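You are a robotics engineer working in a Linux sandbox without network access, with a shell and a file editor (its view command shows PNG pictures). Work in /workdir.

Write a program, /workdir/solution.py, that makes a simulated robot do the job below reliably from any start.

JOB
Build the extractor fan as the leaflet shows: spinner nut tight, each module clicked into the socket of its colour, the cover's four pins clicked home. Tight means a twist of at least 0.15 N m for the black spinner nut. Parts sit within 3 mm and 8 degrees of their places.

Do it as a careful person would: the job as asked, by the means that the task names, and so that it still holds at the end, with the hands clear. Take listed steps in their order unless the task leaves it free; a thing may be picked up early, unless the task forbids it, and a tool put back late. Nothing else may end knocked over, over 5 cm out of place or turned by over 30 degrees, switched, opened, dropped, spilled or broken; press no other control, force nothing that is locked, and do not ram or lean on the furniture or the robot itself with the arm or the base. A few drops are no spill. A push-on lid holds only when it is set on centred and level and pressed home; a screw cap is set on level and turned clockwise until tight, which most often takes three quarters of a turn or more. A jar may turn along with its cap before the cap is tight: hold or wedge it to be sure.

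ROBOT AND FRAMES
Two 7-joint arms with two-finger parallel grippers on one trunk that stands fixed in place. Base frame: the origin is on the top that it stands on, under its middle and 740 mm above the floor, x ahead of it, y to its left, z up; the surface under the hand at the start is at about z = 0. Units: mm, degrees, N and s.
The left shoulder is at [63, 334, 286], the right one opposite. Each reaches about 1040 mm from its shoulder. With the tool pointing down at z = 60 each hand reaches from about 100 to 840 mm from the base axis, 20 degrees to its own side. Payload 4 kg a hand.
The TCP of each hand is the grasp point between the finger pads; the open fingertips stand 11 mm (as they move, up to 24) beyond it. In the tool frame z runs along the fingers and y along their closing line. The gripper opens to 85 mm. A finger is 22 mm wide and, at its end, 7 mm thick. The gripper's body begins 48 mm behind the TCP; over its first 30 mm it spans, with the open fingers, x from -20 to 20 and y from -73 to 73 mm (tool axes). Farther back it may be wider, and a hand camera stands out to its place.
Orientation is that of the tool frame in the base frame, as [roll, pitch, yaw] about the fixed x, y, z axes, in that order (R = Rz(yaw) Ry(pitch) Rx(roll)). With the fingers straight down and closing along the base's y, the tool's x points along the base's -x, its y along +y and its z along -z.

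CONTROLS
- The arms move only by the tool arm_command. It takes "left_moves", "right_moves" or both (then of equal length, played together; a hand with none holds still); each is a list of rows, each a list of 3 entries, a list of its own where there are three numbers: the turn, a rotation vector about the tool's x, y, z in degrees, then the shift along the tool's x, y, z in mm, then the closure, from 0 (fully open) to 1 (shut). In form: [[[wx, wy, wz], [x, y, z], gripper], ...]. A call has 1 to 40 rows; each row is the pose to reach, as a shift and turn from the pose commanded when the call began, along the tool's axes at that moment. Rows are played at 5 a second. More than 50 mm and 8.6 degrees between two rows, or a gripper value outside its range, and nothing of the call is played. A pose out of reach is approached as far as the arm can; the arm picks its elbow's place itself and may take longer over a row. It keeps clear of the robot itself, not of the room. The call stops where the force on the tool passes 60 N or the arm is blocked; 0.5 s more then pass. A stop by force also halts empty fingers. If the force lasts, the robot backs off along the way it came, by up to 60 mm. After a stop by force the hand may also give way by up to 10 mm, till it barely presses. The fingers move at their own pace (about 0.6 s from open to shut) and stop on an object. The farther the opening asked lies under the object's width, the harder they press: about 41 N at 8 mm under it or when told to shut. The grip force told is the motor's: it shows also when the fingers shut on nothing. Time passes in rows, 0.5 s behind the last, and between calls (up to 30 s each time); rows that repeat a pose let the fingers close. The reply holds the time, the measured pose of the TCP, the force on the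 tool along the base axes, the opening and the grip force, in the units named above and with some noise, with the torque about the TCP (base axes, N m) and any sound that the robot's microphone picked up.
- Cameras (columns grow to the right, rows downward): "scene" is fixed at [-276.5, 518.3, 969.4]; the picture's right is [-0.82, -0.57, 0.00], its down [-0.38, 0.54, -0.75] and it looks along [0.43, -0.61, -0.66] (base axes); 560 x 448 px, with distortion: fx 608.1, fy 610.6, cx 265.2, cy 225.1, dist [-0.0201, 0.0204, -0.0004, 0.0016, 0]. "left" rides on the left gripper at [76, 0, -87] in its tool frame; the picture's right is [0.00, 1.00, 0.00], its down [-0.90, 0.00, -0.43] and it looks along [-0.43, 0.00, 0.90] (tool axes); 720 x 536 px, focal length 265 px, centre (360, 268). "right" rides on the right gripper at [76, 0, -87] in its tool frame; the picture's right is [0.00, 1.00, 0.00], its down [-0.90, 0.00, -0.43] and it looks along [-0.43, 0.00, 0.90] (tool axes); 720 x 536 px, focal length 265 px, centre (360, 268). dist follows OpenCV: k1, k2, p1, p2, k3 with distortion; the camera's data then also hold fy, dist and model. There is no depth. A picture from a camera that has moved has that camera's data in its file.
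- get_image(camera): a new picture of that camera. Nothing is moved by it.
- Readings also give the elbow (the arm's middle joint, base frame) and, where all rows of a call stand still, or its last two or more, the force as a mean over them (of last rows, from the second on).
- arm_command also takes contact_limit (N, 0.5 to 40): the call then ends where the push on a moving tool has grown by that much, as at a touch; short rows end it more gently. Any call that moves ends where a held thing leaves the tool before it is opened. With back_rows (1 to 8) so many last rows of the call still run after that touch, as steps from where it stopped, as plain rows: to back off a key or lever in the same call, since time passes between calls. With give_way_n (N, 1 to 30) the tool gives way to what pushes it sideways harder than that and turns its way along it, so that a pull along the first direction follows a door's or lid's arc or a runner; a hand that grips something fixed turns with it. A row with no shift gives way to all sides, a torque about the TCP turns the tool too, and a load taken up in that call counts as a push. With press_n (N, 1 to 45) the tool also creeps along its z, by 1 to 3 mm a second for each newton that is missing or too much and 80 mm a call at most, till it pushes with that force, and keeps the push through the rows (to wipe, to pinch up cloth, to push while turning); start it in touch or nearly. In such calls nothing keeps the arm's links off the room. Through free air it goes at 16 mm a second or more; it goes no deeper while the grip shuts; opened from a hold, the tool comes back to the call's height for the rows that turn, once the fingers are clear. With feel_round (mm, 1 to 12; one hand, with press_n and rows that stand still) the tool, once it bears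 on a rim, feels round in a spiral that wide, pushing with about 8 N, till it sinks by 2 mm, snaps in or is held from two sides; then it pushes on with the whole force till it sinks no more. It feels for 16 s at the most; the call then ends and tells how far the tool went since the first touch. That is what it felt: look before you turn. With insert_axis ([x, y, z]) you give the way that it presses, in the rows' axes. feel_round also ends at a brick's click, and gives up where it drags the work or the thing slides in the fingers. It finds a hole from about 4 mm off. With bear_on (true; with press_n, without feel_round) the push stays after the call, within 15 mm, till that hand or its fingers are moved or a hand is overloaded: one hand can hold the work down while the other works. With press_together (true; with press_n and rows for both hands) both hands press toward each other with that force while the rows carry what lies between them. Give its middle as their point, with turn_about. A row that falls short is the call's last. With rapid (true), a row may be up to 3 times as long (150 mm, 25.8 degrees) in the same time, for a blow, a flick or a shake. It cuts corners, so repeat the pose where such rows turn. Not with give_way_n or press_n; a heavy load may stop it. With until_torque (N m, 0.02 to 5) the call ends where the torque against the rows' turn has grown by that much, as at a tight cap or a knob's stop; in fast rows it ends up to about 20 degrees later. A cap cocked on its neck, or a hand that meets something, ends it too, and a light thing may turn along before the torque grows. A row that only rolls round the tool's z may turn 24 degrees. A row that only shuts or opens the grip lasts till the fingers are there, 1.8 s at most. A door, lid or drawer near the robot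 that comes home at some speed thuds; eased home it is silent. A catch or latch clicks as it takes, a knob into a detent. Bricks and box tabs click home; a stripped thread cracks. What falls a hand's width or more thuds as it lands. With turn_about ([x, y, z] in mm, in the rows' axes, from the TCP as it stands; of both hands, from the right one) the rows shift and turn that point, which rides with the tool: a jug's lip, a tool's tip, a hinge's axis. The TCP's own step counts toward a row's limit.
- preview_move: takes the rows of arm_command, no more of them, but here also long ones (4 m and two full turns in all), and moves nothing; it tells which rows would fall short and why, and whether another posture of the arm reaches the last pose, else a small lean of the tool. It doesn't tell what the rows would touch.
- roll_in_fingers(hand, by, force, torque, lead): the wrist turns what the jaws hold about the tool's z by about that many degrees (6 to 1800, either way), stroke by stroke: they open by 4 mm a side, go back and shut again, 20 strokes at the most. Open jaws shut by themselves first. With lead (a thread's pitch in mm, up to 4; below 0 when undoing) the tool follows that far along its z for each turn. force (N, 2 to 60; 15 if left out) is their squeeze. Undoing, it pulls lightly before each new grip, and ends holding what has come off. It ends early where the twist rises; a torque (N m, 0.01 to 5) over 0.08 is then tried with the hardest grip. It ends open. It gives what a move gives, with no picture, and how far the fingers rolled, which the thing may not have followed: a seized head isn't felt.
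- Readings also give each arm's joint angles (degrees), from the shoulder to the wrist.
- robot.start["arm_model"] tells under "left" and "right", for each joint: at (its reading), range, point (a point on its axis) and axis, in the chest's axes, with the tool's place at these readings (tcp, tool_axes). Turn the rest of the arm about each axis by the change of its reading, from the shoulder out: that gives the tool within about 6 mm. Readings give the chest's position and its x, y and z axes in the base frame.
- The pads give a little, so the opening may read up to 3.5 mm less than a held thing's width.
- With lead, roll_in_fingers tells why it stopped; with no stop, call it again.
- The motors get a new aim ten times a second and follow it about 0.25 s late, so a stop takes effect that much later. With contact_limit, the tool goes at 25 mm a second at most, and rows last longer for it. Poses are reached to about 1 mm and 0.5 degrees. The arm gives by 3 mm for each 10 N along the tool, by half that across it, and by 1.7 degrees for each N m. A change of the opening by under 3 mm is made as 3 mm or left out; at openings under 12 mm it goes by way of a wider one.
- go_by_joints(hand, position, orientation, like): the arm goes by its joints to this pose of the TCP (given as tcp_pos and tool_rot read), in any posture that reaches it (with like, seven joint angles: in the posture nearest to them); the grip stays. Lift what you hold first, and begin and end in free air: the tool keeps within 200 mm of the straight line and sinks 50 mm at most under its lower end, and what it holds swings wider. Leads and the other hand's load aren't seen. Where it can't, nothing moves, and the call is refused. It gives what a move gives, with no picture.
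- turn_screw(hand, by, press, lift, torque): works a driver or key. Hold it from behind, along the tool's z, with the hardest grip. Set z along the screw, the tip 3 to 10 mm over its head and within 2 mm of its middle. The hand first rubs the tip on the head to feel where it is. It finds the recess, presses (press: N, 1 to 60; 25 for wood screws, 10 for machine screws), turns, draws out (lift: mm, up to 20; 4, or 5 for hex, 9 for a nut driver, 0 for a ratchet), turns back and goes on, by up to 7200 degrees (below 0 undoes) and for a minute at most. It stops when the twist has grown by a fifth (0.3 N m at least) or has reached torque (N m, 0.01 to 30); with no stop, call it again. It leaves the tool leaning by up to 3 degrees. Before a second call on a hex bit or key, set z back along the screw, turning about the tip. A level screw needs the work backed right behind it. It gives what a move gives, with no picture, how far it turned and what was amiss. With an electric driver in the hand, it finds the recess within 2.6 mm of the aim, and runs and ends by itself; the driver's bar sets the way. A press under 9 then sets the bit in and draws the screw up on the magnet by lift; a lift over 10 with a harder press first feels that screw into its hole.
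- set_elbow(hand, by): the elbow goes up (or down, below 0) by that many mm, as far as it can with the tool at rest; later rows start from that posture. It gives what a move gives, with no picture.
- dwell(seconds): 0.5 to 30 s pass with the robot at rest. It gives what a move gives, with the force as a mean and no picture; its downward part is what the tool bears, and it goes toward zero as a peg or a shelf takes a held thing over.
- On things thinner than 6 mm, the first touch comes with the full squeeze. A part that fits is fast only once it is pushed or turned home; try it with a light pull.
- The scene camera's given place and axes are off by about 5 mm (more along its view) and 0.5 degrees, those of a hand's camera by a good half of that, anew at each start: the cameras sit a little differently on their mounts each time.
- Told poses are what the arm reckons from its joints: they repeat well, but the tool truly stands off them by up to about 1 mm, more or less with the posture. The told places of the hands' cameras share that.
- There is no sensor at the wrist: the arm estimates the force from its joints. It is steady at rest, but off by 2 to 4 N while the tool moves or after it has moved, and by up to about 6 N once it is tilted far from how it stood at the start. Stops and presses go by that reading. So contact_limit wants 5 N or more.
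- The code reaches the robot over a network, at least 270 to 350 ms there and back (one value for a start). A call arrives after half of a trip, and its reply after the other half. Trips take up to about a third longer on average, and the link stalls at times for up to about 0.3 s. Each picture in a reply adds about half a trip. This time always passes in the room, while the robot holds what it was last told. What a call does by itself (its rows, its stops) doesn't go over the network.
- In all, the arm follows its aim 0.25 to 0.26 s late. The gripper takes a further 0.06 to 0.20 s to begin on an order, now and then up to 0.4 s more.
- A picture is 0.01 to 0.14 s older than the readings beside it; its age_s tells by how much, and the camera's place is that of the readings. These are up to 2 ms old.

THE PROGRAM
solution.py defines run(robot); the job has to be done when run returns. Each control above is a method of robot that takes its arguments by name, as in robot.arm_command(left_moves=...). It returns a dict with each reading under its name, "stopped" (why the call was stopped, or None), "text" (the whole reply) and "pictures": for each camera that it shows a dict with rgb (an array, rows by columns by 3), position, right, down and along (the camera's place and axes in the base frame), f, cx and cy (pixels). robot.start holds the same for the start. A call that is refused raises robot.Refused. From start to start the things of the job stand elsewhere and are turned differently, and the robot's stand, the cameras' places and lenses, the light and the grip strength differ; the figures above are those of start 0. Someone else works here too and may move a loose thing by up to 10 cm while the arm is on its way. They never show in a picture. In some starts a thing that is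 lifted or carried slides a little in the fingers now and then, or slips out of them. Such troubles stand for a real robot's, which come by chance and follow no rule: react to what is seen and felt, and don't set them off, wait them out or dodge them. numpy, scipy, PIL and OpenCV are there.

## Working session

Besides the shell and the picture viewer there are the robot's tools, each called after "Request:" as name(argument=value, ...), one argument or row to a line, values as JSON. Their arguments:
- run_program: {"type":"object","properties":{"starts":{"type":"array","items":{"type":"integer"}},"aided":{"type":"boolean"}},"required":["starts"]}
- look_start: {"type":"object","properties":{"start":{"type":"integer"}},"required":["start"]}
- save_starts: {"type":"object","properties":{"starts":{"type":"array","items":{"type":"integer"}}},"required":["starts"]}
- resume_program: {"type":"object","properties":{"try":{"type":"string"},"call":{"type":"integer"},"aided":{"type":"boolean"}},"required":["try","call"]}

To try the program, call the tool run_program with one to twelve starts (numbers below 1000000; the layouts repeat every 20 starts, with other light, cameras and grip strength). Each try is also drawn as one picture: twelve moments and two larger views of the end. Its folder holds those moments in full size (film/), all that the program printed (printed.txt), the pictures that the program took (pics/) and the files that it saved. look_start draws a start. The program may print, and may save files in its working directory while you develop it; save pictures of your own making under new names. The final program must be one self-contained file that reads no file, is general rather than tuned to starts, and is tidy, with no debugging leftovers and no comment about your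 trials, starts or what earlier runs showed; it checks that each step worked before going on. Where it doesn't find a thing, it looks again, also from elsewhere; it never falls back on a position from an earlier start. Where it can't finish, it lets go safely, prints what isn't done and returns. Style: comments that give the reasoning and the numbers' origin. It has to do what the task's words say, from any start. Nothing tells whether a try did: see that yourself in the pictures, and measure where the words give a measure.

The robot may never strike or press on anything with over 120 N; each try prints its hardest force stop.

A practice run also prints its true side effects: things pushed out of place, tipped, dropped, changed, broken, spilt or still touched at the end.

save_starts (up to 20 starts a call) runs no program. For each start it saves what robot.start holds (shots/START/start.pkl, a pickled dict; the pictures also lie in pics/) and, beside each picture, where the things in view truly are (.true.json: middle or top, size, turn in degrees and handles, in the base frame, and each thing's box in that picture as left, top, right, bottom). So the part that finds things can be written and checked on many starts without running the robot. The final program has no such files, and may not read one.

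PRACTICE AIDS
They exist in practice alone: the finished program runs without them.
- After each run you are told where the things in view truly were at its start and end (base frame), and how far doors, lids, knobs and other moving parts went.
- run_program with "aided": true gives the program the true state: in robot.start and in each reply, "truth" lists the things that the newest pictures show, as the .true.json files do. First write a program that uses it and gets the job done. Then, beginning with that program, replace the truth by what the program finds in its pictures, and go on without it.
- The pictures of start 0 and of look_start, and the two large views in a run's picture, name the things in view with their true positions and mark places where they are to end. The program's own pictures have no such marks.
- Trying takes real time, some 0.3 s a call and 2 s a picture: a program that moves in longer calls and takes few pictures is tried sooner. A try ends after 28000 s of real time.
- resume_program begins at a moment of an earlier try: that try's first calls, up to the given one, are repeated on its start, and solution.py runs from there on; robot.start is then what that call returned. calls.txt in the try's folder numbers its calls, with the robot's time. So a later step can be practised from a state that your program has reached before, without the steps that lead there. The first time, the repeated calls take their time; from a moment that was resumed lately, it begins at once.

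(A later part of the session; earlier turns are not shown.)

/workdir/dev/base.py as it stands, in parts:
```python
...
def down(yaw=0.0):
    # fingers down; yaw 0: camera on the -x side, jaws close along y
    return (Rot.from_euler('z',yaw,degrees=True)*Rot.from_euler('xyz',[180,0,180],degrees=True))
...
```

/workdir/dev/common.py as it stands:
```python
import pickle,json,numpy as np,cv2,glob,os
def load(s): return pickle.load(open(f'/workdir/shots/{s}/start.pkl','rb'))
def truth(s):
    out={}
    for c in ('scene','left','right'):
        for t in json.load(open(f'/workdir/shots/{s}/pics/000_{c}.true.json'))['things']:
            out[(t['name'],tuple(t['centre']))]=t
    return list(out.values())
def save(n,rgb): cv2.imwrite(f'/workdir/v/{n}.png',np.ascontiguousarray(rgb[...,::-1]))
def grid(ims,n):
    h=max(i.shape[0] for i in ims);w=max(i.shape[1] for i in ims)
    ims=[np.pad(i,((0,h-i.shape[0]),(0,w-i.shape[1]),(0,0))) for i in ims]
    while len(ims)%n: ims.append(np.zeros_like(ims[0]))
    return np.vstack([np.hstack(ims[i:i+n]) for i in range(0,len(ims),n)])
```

Request:
run_program(
  starts=[0],
  aided=true,
)

```text
start 0: the program ran to its end; ended at 59 s after 42 calls; force stops 0; side effects: none; picture: runs/002_start0/film.png
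truly, at the start (base frame, mm): fan motor middle [415.0, -10.0, 42.0], turned -90.0 degrees; fan impeller middle [227.0, 60.0, 21.0], turned -90.0 degrees; louvred fan cover middle [331.0, -420.0, 38.0], turned -90.0 degrees; black spinner nut middle [415.0, -90.0, 17.0], turned -90.0 degrees; blue timer module middle [195.0, -28.0, 22.0], turned -90.0 degrees; green humidity module middle [195.0, -84.0, 22.0], turned -90.0 degrees; orange terminal module middle [245.0, -28.0, 22.0], turned -90.0 degrees; red fuse module middle [245.0, -84.0, 22.0], turned -90.0 degrees; grey push pin middle [201.0, -355.0, 25.0], turned -90.0 degrees; grey push pin middle [201.0, -400.0, 25.0], turned -90.0 degrees; grey push pin middle [201.0, -445.0, 25.0], turned -90.0 degrees; grey push pin middle [201.0, -490.0, 25.0], turned -90.0 degrees; extractor fan leaflet middle [579.0, -182.0, 133.0], turned -92.0 degrees; yellow t-shirt middle [445.0, -669.0, 39.0], its own corners (two of the hem, then the upper outer ends) [[440.0, -750.0, 6.0], [422.0, -674.0, 5.0], [543.0, -653.0, 5.0], [372.0, -730.0, 7.0]], the middle of its top edge [498.0, -577.0, 6.0], 17% lying open; shallow washing basket middle [455.0, -678.0, 43.0], turned -90.0 degrees; fan housing middle [265.0, -210.0, 49.0], turned -90.0 degrees
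truly, at the end (base frame, mm): fan motor middle [415.0, -10.0, 42.0], turned -90.0 degrees; fan impeller middle [227.0, 60.0, 21.0], turned -90.0 degrees; louvred fan cover middle [331.0, -420.0, 38.0], turned -90.0 degrees; black spinner nut middle [415.0, -90.0, 17.0], turned -90.0 degrees; blue timer module middle [195.0, -28.0, 22.0], turned -90.0 degrees; green humidity module middle [195.0, -84.0, 22.0], turned -90.0 degrees; orange terminal module middle [245.0, -28.0, 22.0], turned -90.0 degrees; red fuse module middle [245.0, -84.0, 22.0], turned -90.0 degrees; grey push pin middle [201.0, -355.0, 25.0], turned -90.0 degrees; grey push pin middle [201.0, -400.0, 25.0], turned -90.0 degrees; grey push pin middle [201.0, -445.0, 25.0], turned -90.0 degrees; grey push pin middle [201.0, -490.0, 25.0], turned -90.0 degrees; fan housing middle [265.0, -210.0, 49.0], turned -90.0 degrees; brown work board middle [315.0, -210.0, 25.0], turned -90.0 degrees; folded green t-shirt middle [456.0, 265.0, 40.0], turned -89.0 degrees; folded blue t-shirt middle [454.0, 257.0, 19.0], turned -91.0 degrees
 300 -210  140] -> [ 299.7 -210.   140.9] [-179.8, 0.1, 179.7] w 85.1 F [-0.2 -1.2  0.5] stop None pics [] t 29.1 [58.4, 47.2, -15.5, 67.6, 12.4, 66.6, 106.2]
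left go [ 299.7 -210.   160. ] -> [ 300.2 -209.8  159.5] [-179.9, 0.1, 179.7] w 85.1 F [-2.  -2.5  0.7] stop None pics [] t 30.6 [58.3, 46.2, -15.9, 66.0, 12.2, 69.2, 106.5]
left go [ 265 -210  160] -> [ 265.  -209.6  159.8] [-179.9, 0.2, 179.8] w 85.1 F [-1.2 -2.6 -0.6] stop None pics [] t 31.6 [61.0, 44.4, -16.2, 69.7, 12.3, 67.4, 102.8]
left go [ 265 -210  120] -> [ 264.8 -210.3  119.9] [-179.9, 0.1, 179.7] w 85.1 F [-0.9 -1.1 -0.5] stop None pics [] t 32.8 [61.8, 46.8, -14.3, 72.5, 11.8, 62.0, 103.1]
left go [ 264.8 -210.3  160. ] -> [ 264.9 -210.2  160.6] [-179.8, 0.1, 179.7] w 85.1 F [-1.2 -1.4 -2.1] stop None pics [] t 34.7 [61.5, 44.2, -15.1, 69.5, 11.4, 67.5, 103.5]
left go [245 -56 160] -> [244.8 -56.4 160.1] [-179.7, 0.1, 179.7] w 85.1 F [ 0.2 -3.1  0. ] stop None pics [] t 36.5 [52.3, 26.7, -16.8, 102.7, 9.5, 51.7, 107.0]
left go [245 -56  70] -> [245.1 -55.9  69.6] [-179.9, 0.0, 179.7] w 85.1 F [ 0.3 -0.2 -0.3] stop None pics [] t 38.0 [54.1, 36.0, -14.6, 108.2, 14.1, 37.5, 103.1]
left go [245.1 -55.9 160. ] -> [245.3 -56.  160.5] [-179.8, 0.1, 179.7] w 85.1 F [-0.4 -1.4  1.1] stop None pics [] t 40.1 [52.0, 26.8, -17.1, 102.6, 9.7, 51.8, 106.9]
left go [250  60 160] -> [249.   60.3 159.9] [-179.7, 0.1, 179.7] w 85.1 F [ 0.7 -1.6  1. ] stop None pics [] t 41.6 [39.1, 16.0, -19.1, 120.1, 7.2, 44.8, 117.7]
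left go [250  60  70] -> [250.4  60.3  69.9] [-179.9, 0.0, 179.7] w 85.1 F [-0.2 -2.1  2.5] stop None pics [] t 43.1 [44.4, 27.8, -13.3, 126.4, 13.5, 27.0, 112.1]
left go [300 100 250] -> [298.9 100.2 250.7] [-179.7, 0.1, 179.7] w 85.1 F [ 0.2 -1.4 -0.3] stop None pics [] t 45.4 [25.9, 7.8, -19.9, 109.7, 2.9, 62.6, 133.3]
right go [ 350 -420  200] -> [ 350.2 -420.7  200.5] [-180.0, 0.0, -180.0] w 85.1 F [1.5 0.8 0. ] stop None pics [] t 48.1 [6.6, 7.6, 27.3, 121.0, -4.4, 52.3, -156.9]
right go [ 350 -420  130] -> [ 350.3 -419.5  129.8] [-180.0, 0.0, -180.0] w 85.1 F [ 3.   0.2 -0.6] stop None pics [] t 50.1 [3.5, 16.4, 25.6, 128.0, -11.5, 37.7, -149.7]
right go [ 240 -420  200] -> [ 239.1 -419.7  200. ] [180.0, 0.3, -180.0] w 85.1 F [1.3 0.1 0.1] stop None pics [] t 52.2 [5.1, -8.5, 28.4, 135.5, 4.9, 51.8, -160.0]
right go [ 240 -420  100] -> [ 239.8 -420.2   99.4] [-180.0, -0.2, -180.0] w 85.1 F [-0.1  1.1  1. ] stop None pics [] t 58.0 [-151.2, -30.0, -97.9, 144.8, -48.0, 41.7, -88.2]
```

```bash
cd /workdir; ls runs/002_start0 runs/002_start0/*/; head -c 5000 runs/002_start0/printed.txt; head -20 runs/002_start0/calls.txt
```

```text
runs/002_start0:
calls.txt
film
film.png
pics
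printed.txt
solution.py
x_leaf0.pkl
x_leaf0.png
x_leaf1.pkl
x_leaf1.png
x_leaf2.pkl
x_leaf2.png
x_leaf3.pkl
x_leaf3.png
x_leaf4.pkl
x_leaf4.png
x_leaf5.pkl
x_leaf5.png
x_part0.pkl
x_part0.png
x_part1.pkl
x_part1.png
x_part2.pkl
x_part2.png
x_part3.pkl
x_part3.png
x_part4.pkl
x_part4.png
x_partr0.pkl
x_partr0.png
x_partr1.pkl
x_partr1.png

runs/002_start0/film/:
00_0s.png
01_5s.png
02_11s.png
03_17s.png
04_23s.png
05_29s.png
06_35s.png
07_40s.png
08_45s.png
09_50s.png
10_58s.png
11_59s.png

runs/002_start0/pics/:
000_left.json
000_left.png
000_right.json
000_right.png
000_scene.json
000_scene.png
005_left.json
005_left.png
007_left.json
007_left.png
009_left.json
009_left.png
012_left.json
012_left.png
014_left.json
014_left.png
017_left.json
017_left.png
023_left.json
023_left.png
028_left.json
028_left.png
032_left.json
032_left.png
037_left.json
037_left.png
042_left.json
042_left.png
047_right.json
047_right.png
052_right.json
052_right.png
dict_keys(['stopped', 'text', 'time_s', 'left_tcp_pos', 'left_tool_rot', 'left_wrist_force', 'left_moment', 'left_grip_width', 'left_finger_force', 'left_joint angles', 'left_elbow', 'right_tcp_pos', 'right_tool_rot', 'right_wrist_force', 'right_moment', 'right_grip_width', 'right_finger_force', 'right_joint angles', 'right_elbow', 'chest position', 'chest axes', 'truth', 'pictures', 'arm_model'])
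['Refused', 'start']
left go [400  60 300] -> [399.3  60.3 299.5] [-179.9, 0.3, 179.9] w 85.1 F [ 0.2 -3.7  1.2] stop None pics [] t 1.7 [28.4, 18.4, -13.8, 86.3, 4.6, 75.6, 137.4]
time_s: 1.7
left_tcp_pos: [399.3, 60.3, 299.5]
left_tool_rot: [-179.9, 0.3, 179.9]
left_wrist_force: [0.2, -3.7, 1.2]
left_moment: [0.34, 0.11, 0.04]
left_grip_width: 85.1
left_finger_force: 0.1
left_joint angles: [28.4, 18.4, -13.8, 86.3, 4.6, 75.6, 137.4]
left_elbow: [177.9, 271.9, 686.0]
right_tcp_pos: [380.3, -498.6, 378.2]
right_tool_rot: [-180.0, 0.0, -180.0]
right_wrist_force: [-0.1, -0.4, 0.1]
right_moment: [0.03, 0.0, 0.09]
right_grip_width: 85.1
right_finger_force: 0.1
right_joint angles: [-0.1, 6.6, 32.2, 87.2, -3.5, 87.3, -147.7]
right_elbow: [111.8, -335.9, 703.0]
left joints allow a turn about the tool's z of: [40.0, -360.0]
chest position: [-0.1, 0.3, 285.8]
chest axes: [[1.0, 0.0001, 0.0], [-0.0001, 1.0, 0.0], [0.0, 0.0, 1.0]]
dict_keys(['stopped', 'text', 'time_s', 'left_tcp_pos', 'left_tool_rot', 'left_wrist_force', 'left_moment', 'left_grip_width', 'left_finger_force', 'left_joint angles', 'left_elbow', 'right_tcp_pos', 'right_tool_rot', 'right_wrist_force', 'right_moment', 'right_grip_width', 'right_finger_force', 'right_joint angles', 'right_elbow', "left joints allow a turn about the tool's z of", 'chest position', 'chest axes', 'truth', 'pictures'])
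right go [ 380 -560  380] -> [ 380.2 -559.7  379.9] [-180.0, 0.0, -180.0] w 85.1 F [ 1.3  0.1 -0.7] stop None pics [] t 3.7 [-8.0, 11.7, 35.8, 81.7, -6.8, 88.7, -136.7]
left go [523. -60. 200.] -> [523.5 -60.4 199.4] [179.8, 24.4, 180.0] w 85.1 F [-0.2 -1.   1.7] stop None pics [] t 5.5 [47.0, 34.9, -3.7, 83.8, 28.0, 48.7, 113.9]
left go [ 523. -180.  200.] -> [ 523.2 -180.1  199.9] [-179.9, 25.2, -179.7] w 85.1 F [-0.9 -1.6  0.1] stop None pics [] t 7.4 [54.9, 47.3, -4.5, 59.8, 27.9, 61.8, 111.2]
left go [ 523. -300.  200.] -> [ 521.6 -298.8  200.4] [-179.7, 25.1, 179.9] w 85.1 F [-0.2 -0.9  1.6] stop None pics [] t 10.4 [62.1, 74.0, -2.9, 1.6, 24.7, 91.6, 121.1]
left go [ 478. -300.  110.] -> [ 478.7 -300.8  111.2] [179.9, 25.0, 179.9] w 85.1 F [-1.5 -4.3  1.9] stop None pics [] t 12.6 [65.1, 66.4, -1.1, 35.1, 25.4, 69.6, 107.5]
left go [ 478. -180.  110.] -> [ 477.8 -179.3  109.7] [179.9, 25.0, 179.8] w 85.1 F [-1.  -2.7  0. ] stop None pics [] t 14.7 [60.4, 49.4, 0.0, 73.1, 29.5, 48.5, 101.6]
left go [478. -60. 110.] -> [477.3 -60.9 110.2] [179.8, 25.0, -179.7] w 85.1 F [-1.9 -1.7  0.7] stop None pics [] t 17.4 [55.0, 38.9, 2.0, 96.2, 34.4, 34.7, 99.3]
left go [400 -60 200] -> [400.5 -58.7 199.1] [-179.9, 0.1, 179.7] w 85.1 F [ 1.1 -2.5  0.2] stop None pics [] t 20.2 [38.1, 34.5, -17.7, 80.7, 10.8, 66.2, 123.1]
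left go [400.5 -58.7 160. ] -> [401.  -58.8 160.8] [-179.9, 0.1, 179.7] w 85.1 F [-0.7 -0.7 -0.2] stop None pics [] t 21.2 [39.1, 36.8, -15.8, 84.2, 10.8, 60.4, 123.0]
left go [415 -50 160] -> [414.8 -50.2 160. ] [-179.8, 0.1, 179.7] w 85.1 F [-0.7 -1.  -0.1] stop None pics [] t 23.0 [37.4, 37.2, -15.9, 83.7, 10.9, 60.5, 124.7]
left go [415 -50 110] -> [414.7 -50.2 109.1] [-179.9, 0.0, 179.7] w 85.1 F [-2.  -3.   0.7] stop None pics [] t 24.2 [37.6, 41.1, -15.4, 87.0, 12.5, 53.5, 123.5]
left go [414.7 -50.2 160. ] -> [414.  -50.1 160.8] [-179.8, 0.1, 179.7] w 85.1 F [-0.2 -2.  -0.4] stop None pics [] t 26.1 [36.8, 37.2, -16.9, 83.7, 11.6, 60.7, 124.2]
left go [ 300 -210  160] -> [ 300.3 -210.2  159.5] [179.9, 0.2, 179.7] w 85.1 F [-0.5 -2.4  1.4] stop None pics [] t 28.0 [58.6, 46.3, -15.5, 65.6, 12.1, 69.6, 106.5]
left go [ 300 -210  140] -> [ 299.7 -210.   140.9] [-179.8, 0.1, 179.7] w 85.1 F [-0.2 -1.2  0.5] stop None pics [] t 29.1 [58.4, 47.2, -15.5, 67.6, 12.4, 66.6, 106.2]
left go [ 299.7 -210.   160. ] -> [ 300.2 -209.8  159.5] [-179.9, 0.1, 179.7] w 85.1 F [-2.  -2.5  0.7] stop None pics [] t 30.6 [58.3, 46.2, -15.9, 66.0, 12.2, 69.2, 106.5]
left go [ 265 -210  160] -> [ 265.  -209.6  159.8] [-179.9, 0.2, 179.8] w 85.1 F [-1.2 -2.6 -0.6] stop None pics [] t 31.6 [61.0, 44.4, -16.2, 69.7, 12.3, 67.4, 102.8]
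left go [ 265 -210  120] -> [ 264.8 -210.3  119.9] [-179.9, 0.1, 179.7] w 85.1 F [-0.9 -1.1 -0.5] stop None pics [] t 32.8 [61.8, 46.8, -14.3, 72.5, 11.8, 62.0, 103.1]
left go [ 264.8 -210.3  160. ] -> [ 264.9 -210.2  160.6] [-179.8, 0.1, 179.7] w 85.1 F [-1.2 -1.4 -2.1] stop None pics [] t 34.7 [61.5, 44.2, -15.1, 69.5, 11.4, 67.5, 103.5]
left go [245 -56 160] -> [244.8 -56.4 160.1] [-179.7, 0.1, 179.7] w 85.1 F [ 0.2 -3.1  0. ] stop None pics [] t 36.5 [52.3, 26.7, -16.8, 102.7, 9.5, 51.7, 107.0]
left go [245 -56  70] -> [245.1 -55.9  69.6] [-171 1.7 s arm_command
2 3.7 s arm_command
3 5.5 s arm_command
4 5.8 s get_image
5 7.4 s arm_command
6 7.7 s get_image
7 10.4 s arm_command
8 10.8 s get_image
9 12.6 s arm_command
10 12.9 s get_image
11 14.7 s arm_command
12 15.0 s get_image
13 17.4 s arm_command
14 17.7 s get_image
15 20.2 s arm_command
16 21.2 s arm_command
17 23.0 s arm_command
18 24.2 s arm_command
19 24.6 s get_image
20 26.1 s arm_command
```

```bash
cd /workdir/dev; python3 -c "
from common import *
ims=[cv2.resize(cv2.rotate(cv2.imread(f'../runs/002_start0/x_leaf{i}.png'),cv2.ROTATE_180),None,fx=1.4,fy=1.4,interpolation=cv2.INTER_CUBIC)[...,::-1] for i in range(6)]
save('leafA',grid([ims[0],ims[2],ims[5],ims[3]],2))
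"
```

```text
(no output)
```

View /workdir/v/leafA.png

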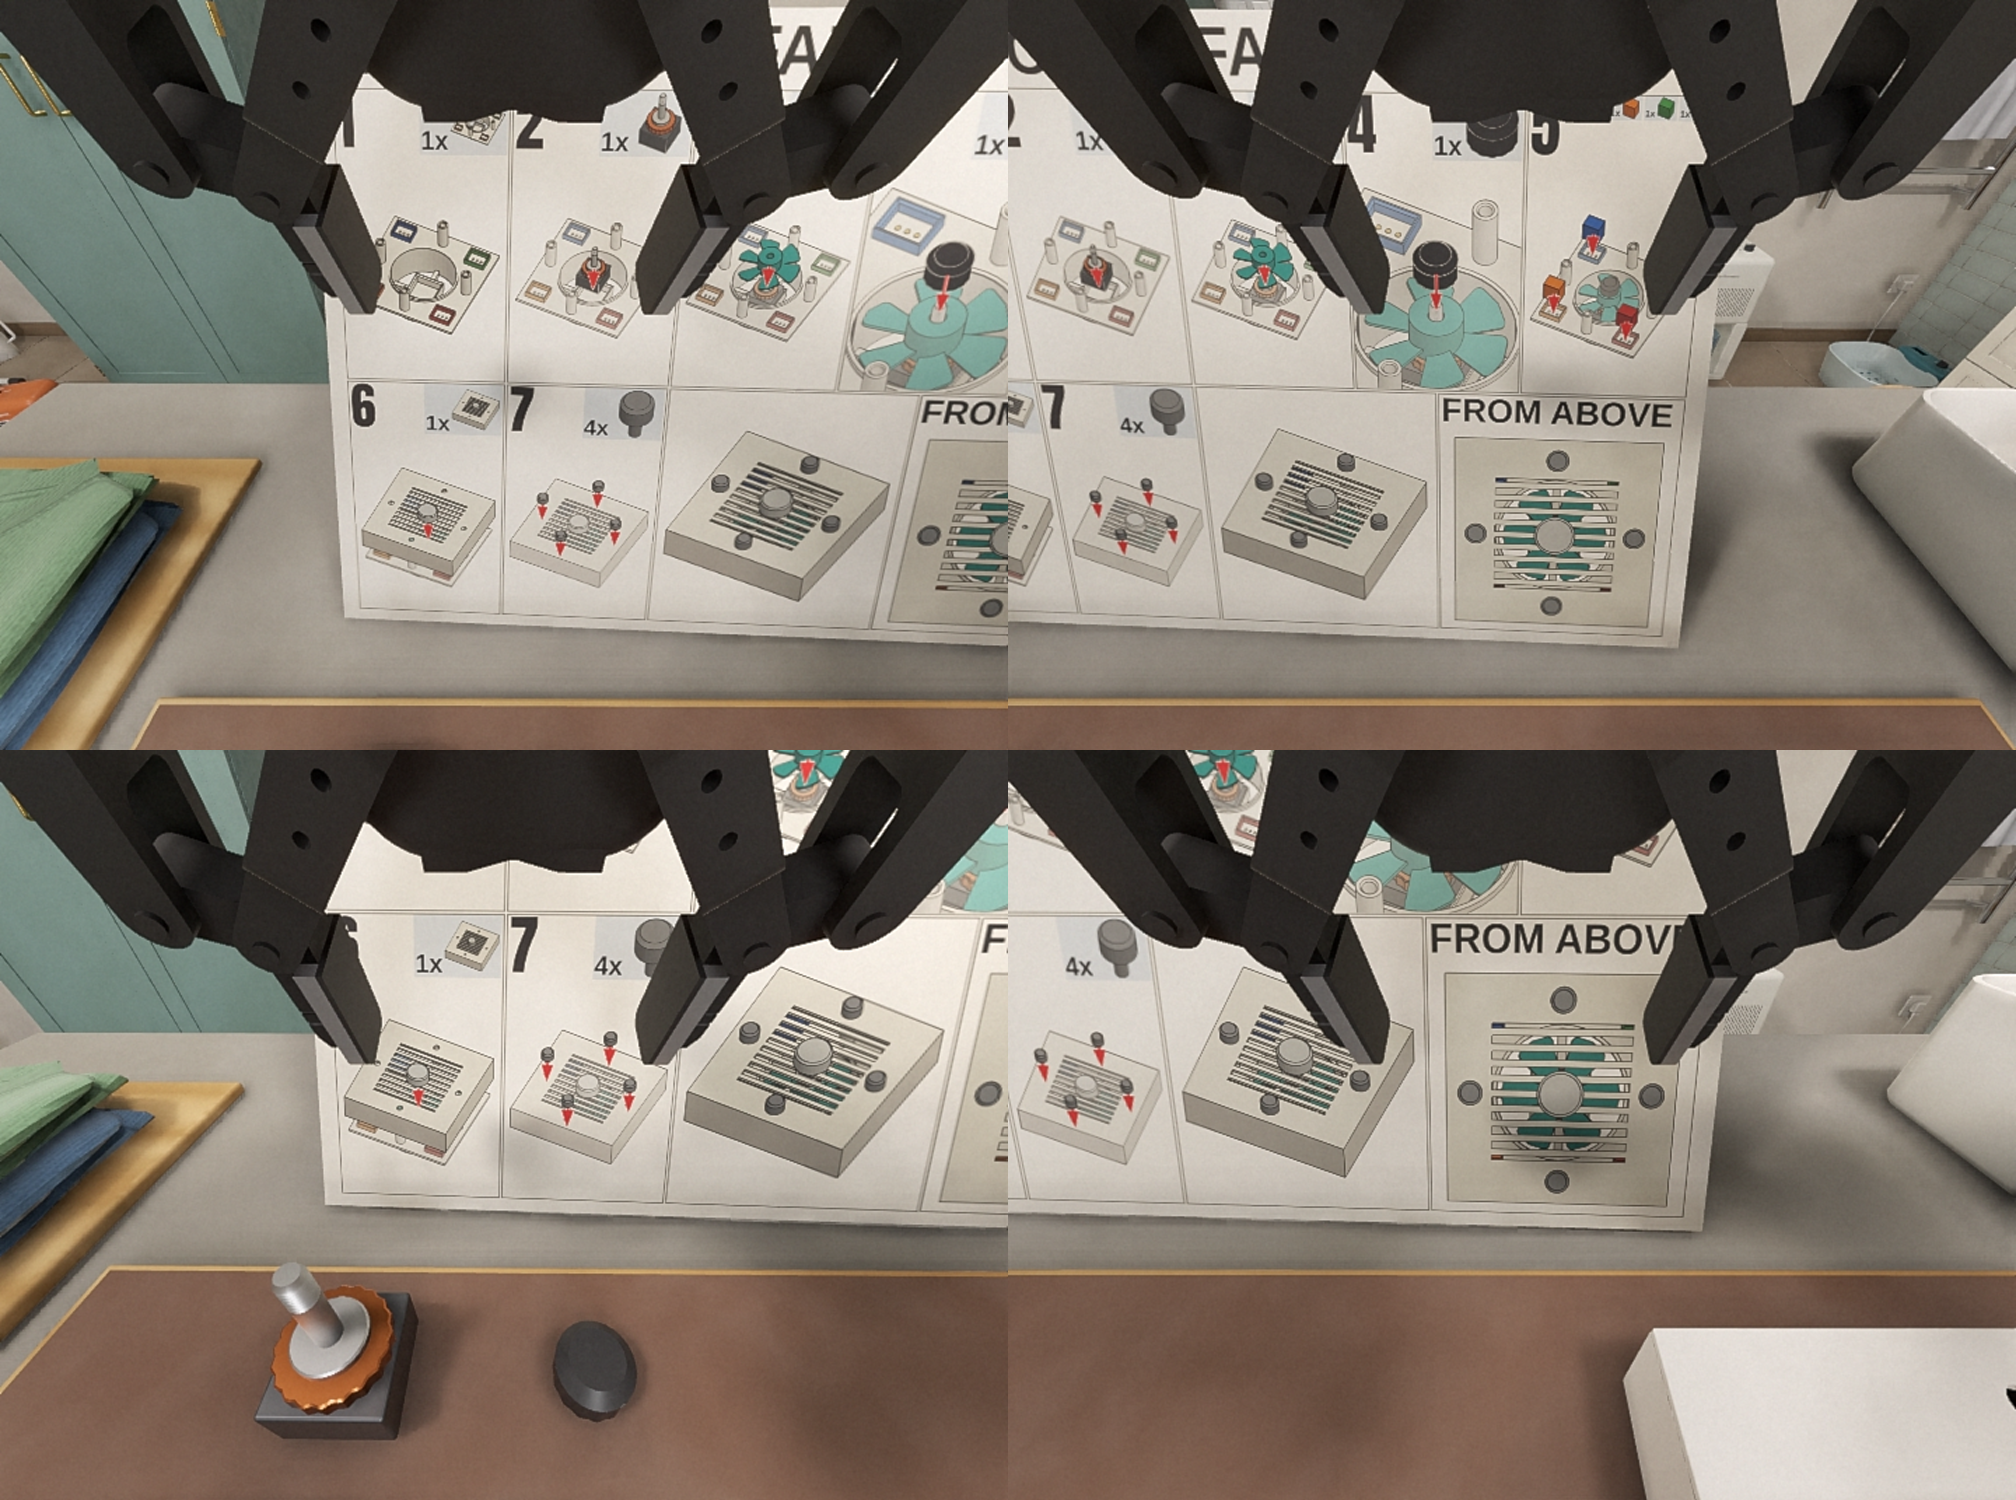

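```bash
cd /workdir/dev; python3 -c "
from common import *
def f(n,box,k):
    im=cv2.imread(f'../runs/002_start0/x_{n}.png')[box[1]:box[3],box[0]:box[2]]
    return cv2.resize(im,None,fx=k,fy=k,interpolation=cv2.INTER_CUBIC)[...,::-1]
save('a',grid([f('part1',(160,0,560,330),2.4),f('part3',(160,0,560,330),2.4),f('part4',(160,0,560,330),2.4),f('part0',(160,0,560,330),2.4)],2))
save('b',grid([f('partr0',(160,0,560,330),2.4),f('partr1',(160,0,560,330),2.4)],2))
"
```

```text
(no output)
```

View /workdir/v/a.png

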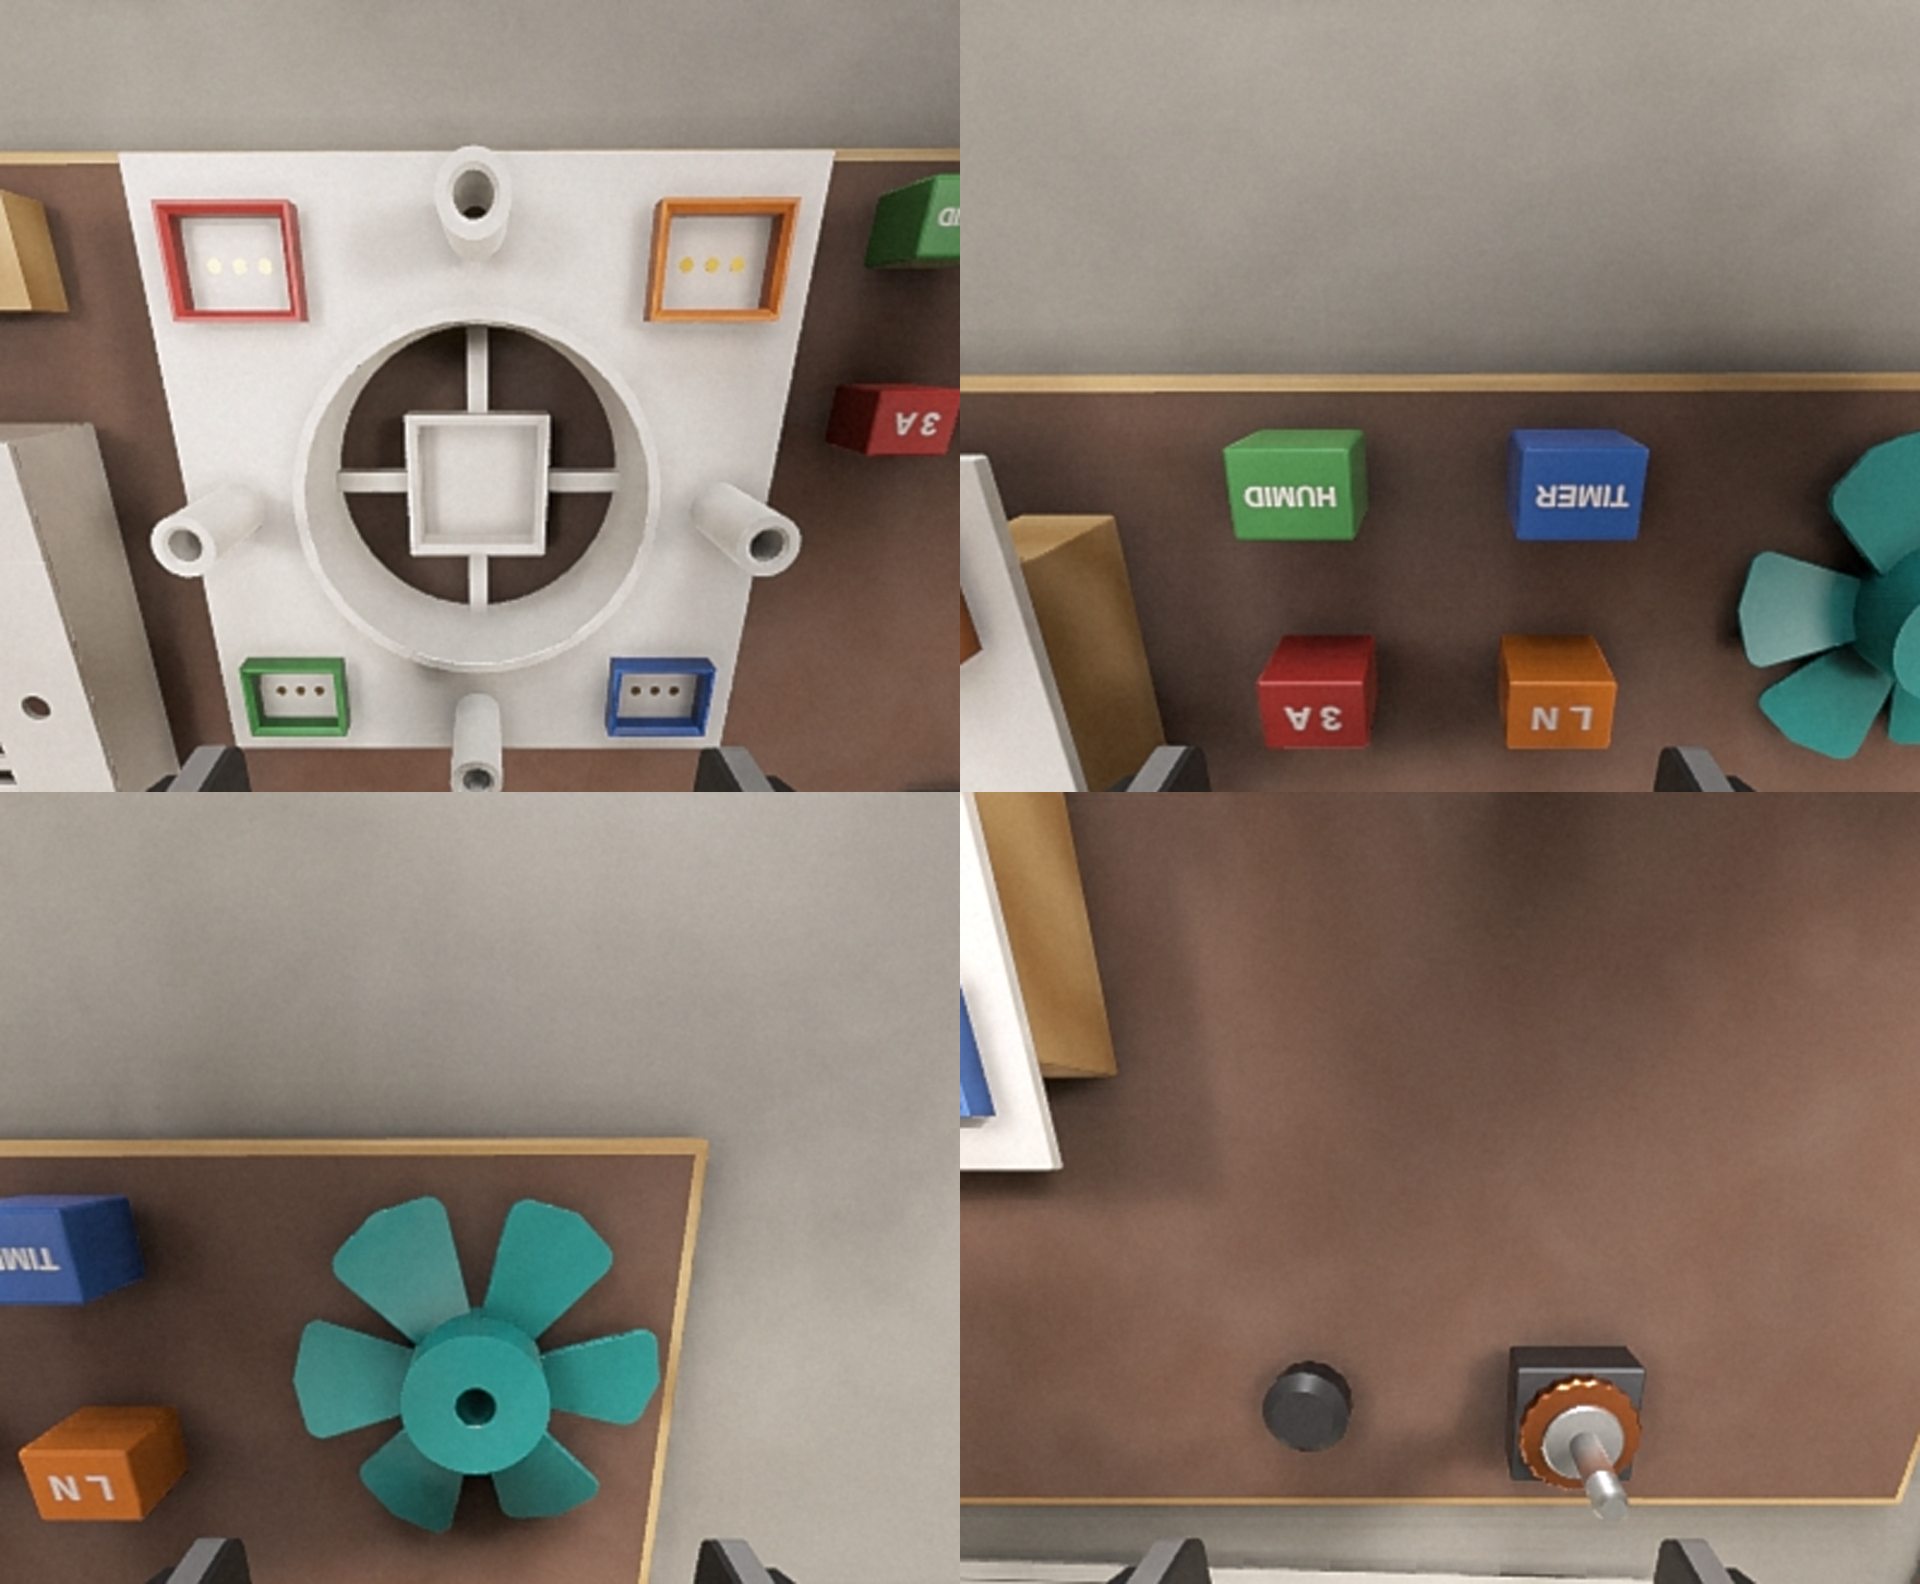

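View /workdir/v/b.png

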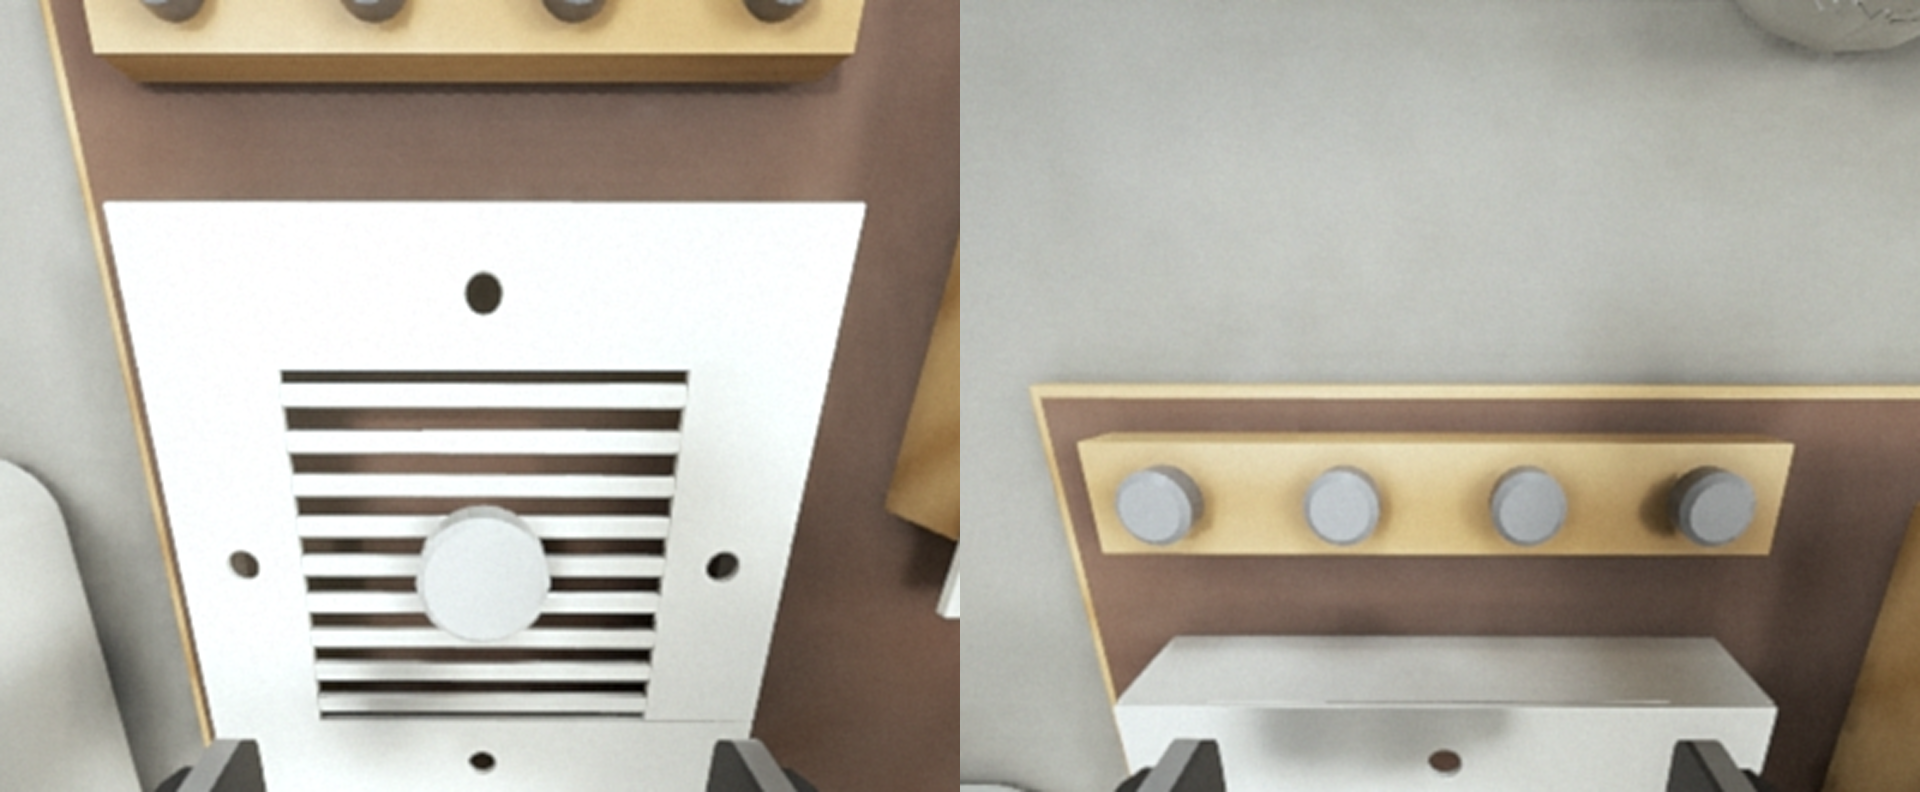

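```bash
cd /workdir/dev; cat > kin.py <<'E'
import numpy as np
from scipy.spatial.transform import Rotation as Rot
class Kin:
    def __init__(s,start,name):
        m=start['arm_model'][name];c=np.array(start['chest position']);A=np.array(start['chest axes']).T
        s.at=np.array(m['at']);s.rng=np.array(m['range']);s.pt=np.array(m['point'])@A.T+c
        s.ax=np.array(m['axis'])@A.T;s.ax/=np.linalg.norm(s.ax,axis=1)[:,None]
        s.tcp=A@np.array(m['tcp'])+c;s.R0=Rot.from_matrix(A@np.array(m['tool_axes']).T).as_matrix()
    def fk(s,q):
        R=np.eye(3);t=np.zeros(3);P=[];A=[]
        Rs=Rot.from_rotvec(s.ax*np.radians(q-s.at)[:,None]).as_matrix()
        for i in range(7):
            P.append(R@s.pt[i]+t);A.append(R@s.ax[i])
            t=t+R@(s.pt[i]-Rs[i]@s.pt[i]);R=R@Rs[i]
        return R@s.tcp+t,R@s.R0,np.array(P),np.array(A)
    def ik(s,p,R,q,n=100):
        q=np.array(q,float)
        for _ in range(n):
            x,Rx,P,A=s.fk(q)
            e=np.r_[p-x,300*Rot.from_matrix(R@Rx.T).as_rotvec()]
            if np.linalg.norm(e)<0.2: break
            e*=min(1,60/np.linalg.norm(e))
            J=np.vstack([np.cross(A,x-P).T,300*A.T])
            free=np.ones(7,bool)
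            for _ in range(3):
                Jf=J*free
                d=np.degrees(Jf.T@np.linalg.solve(Jf@Jf.T+100*np.eye(6),e))
                bad=((q+d<s.rng[:,0])|(q+d>s.rng[:,1]))&free
                if not bad.any():break
                free&=~bad
            q=np.clip(q+d,s.rng[:,0],s.rng[:,1])
        x,Rx,P,A=s.fk(q)
        return q,np.linalg.norm(np.r_[p-x,300*Rot.from_matrix(R@Rx.T).as_rotvec()])
E
python3 -c "
from common import *
from kin import *
from base import down
d=load(0)
for n in ('left','right'):
    K=Kin(d,n);print(n,np.linalg.norm(np.diff(np.vstack([K.pt,K.tcp]),axis=0),axis=1))
    for nm,p in [('motor',(415,-10,60)),('imp',(227,60,28)),('green',(195,-84,30)),('hous',(265,-210,65)),('red',(210,-265,70)),('green',(320,-265,70)),('cover',(331,-420,62)),('p1',(201,-355,38)),('p2',(201,-400,38)),('p3',(201,-445,38)),('p4',(201,-490,38)),('h1',(200,-210,100)),('h2',(265,-275,100)),('h3',(265,-145,100)),('h4',(330,-210,100))]:
        q,e=K.ik(np.array(p,float),down(0).as_matrix(),K.at)
        print(nm,np.round(q),round(e,1), 'wrist dist',round(np.linalg.norm(np.array(p)+[0,0,309.5]-[60,330 if n=='left' else -330,286])))
"
```

```text
left [128.41284982 210.47567555 210.52432164 208.58681646 105.89253987
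 167.50002985 142.00007042]
motor [ 38.  42.  -9.  96.   9.  43. 128.] 0.0 wrist dist 499
imp [ 53.  33.  -7. 130.  12.  17. 109.] 0.0 wrist dist 322
green [ 66.  41.  -9. 108.  11.  32.  99.] 0.0 wrist dist 439
hous [ 64.  50.  -9.  75.   9.  55. 105.] 0.0 wrist dist 584
red [71. 54. -9. 65.  9. 61. 99.] 0.0 wrist dist 621
green [ 63.  59.  -9.  54.   8.  67. 109.] 0.0 wrist dist 656
cover [ 77.  84. 100.  13. -99.  92. 116.] 48.9 wrist dist 802
p1 [76. 71. -8. 35.  8. 75. 99.] 0.1 wrist dist 702
p2 [ 87.  85.  97.  15. -96.  95. 109.] 11.2 wrist dist 746
p3 [ 88.  85.  97.  18. -96.  91. 109.] 43.1 wrist dist 790
p4 [ 90.  86.  96.  20. -96.  86. 110.] 75.3 wrist dist 834
h1 [ 70.  46. -10.  79.   9.  57.  98.] 0.0 wrist dist 571
h2 [ 67.  56.  -9.  56.   8.  69. 104.] 0.0 wrist dist 651
h3 [ 60.  41. -11.  88.   9.  52. 106.] 0.0 wrist dist 532
h4 [ 59.  51. -10.  67.   8.  63. 111.] 0.0 wrist dist 616
right [128.41358962 210.45942602 210.55768806 208.45234467 105.99589615
 167.40014934 142.10003519]
motor [  78.   55.   63.  100.  -56.   62. -175.] 0.0 wrist dist 485
imp [ -72.  -79.  -89.  113.  -82.   88. -174.] 18.7 wrist dist 427
green [ -93.  -37. -138.  136.  -60.   28. -175.] 0.1 wrist dist 286
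hous [  55.   23.   33.  144.  -38.   20. -168.] 0.0 wrist dist 253
red [-104.  -52.  -87.  141.  -55.   64. -124.] 50.3 wrist dist 188
green [  34.   23.   26.  138.  -27.   23. -165.] 0.1 wrist dist 284
cover [  -4.   26.   19.  135.  -22.   22. -138.] 0.0 wrist dist 298
p1 [  -2.   29.   15.  135.  -14.   31. -151.] 104.7 wrist dist 156
p2 [ -28.   25.    0.  145.   -2.   17. -150.] 54.4 wrist dist 169
p3 [ -55.   27.  -19.  144.   28.   17. -170.] 38.9 wrist dist 192
p4 [ -70.   30.  -27.  141.   41.   20. -174.] 27.3 wrist dist 222
h1 [ -81.  -38.  -87.  144.  -49.   53. -149.] 15.2 wrist dist 222
h2 [  43.   16.   36.  137.  -16.   35. -174.] 33.1 wrist dist 246
h3 [ -96.  -28. -119.  133.  -41.   40. -172.] 0.0 wrist dist 302
h4 [  59.   24.   46.  132.  -30.   35. -170.] 0.0 wrist dist 320
```

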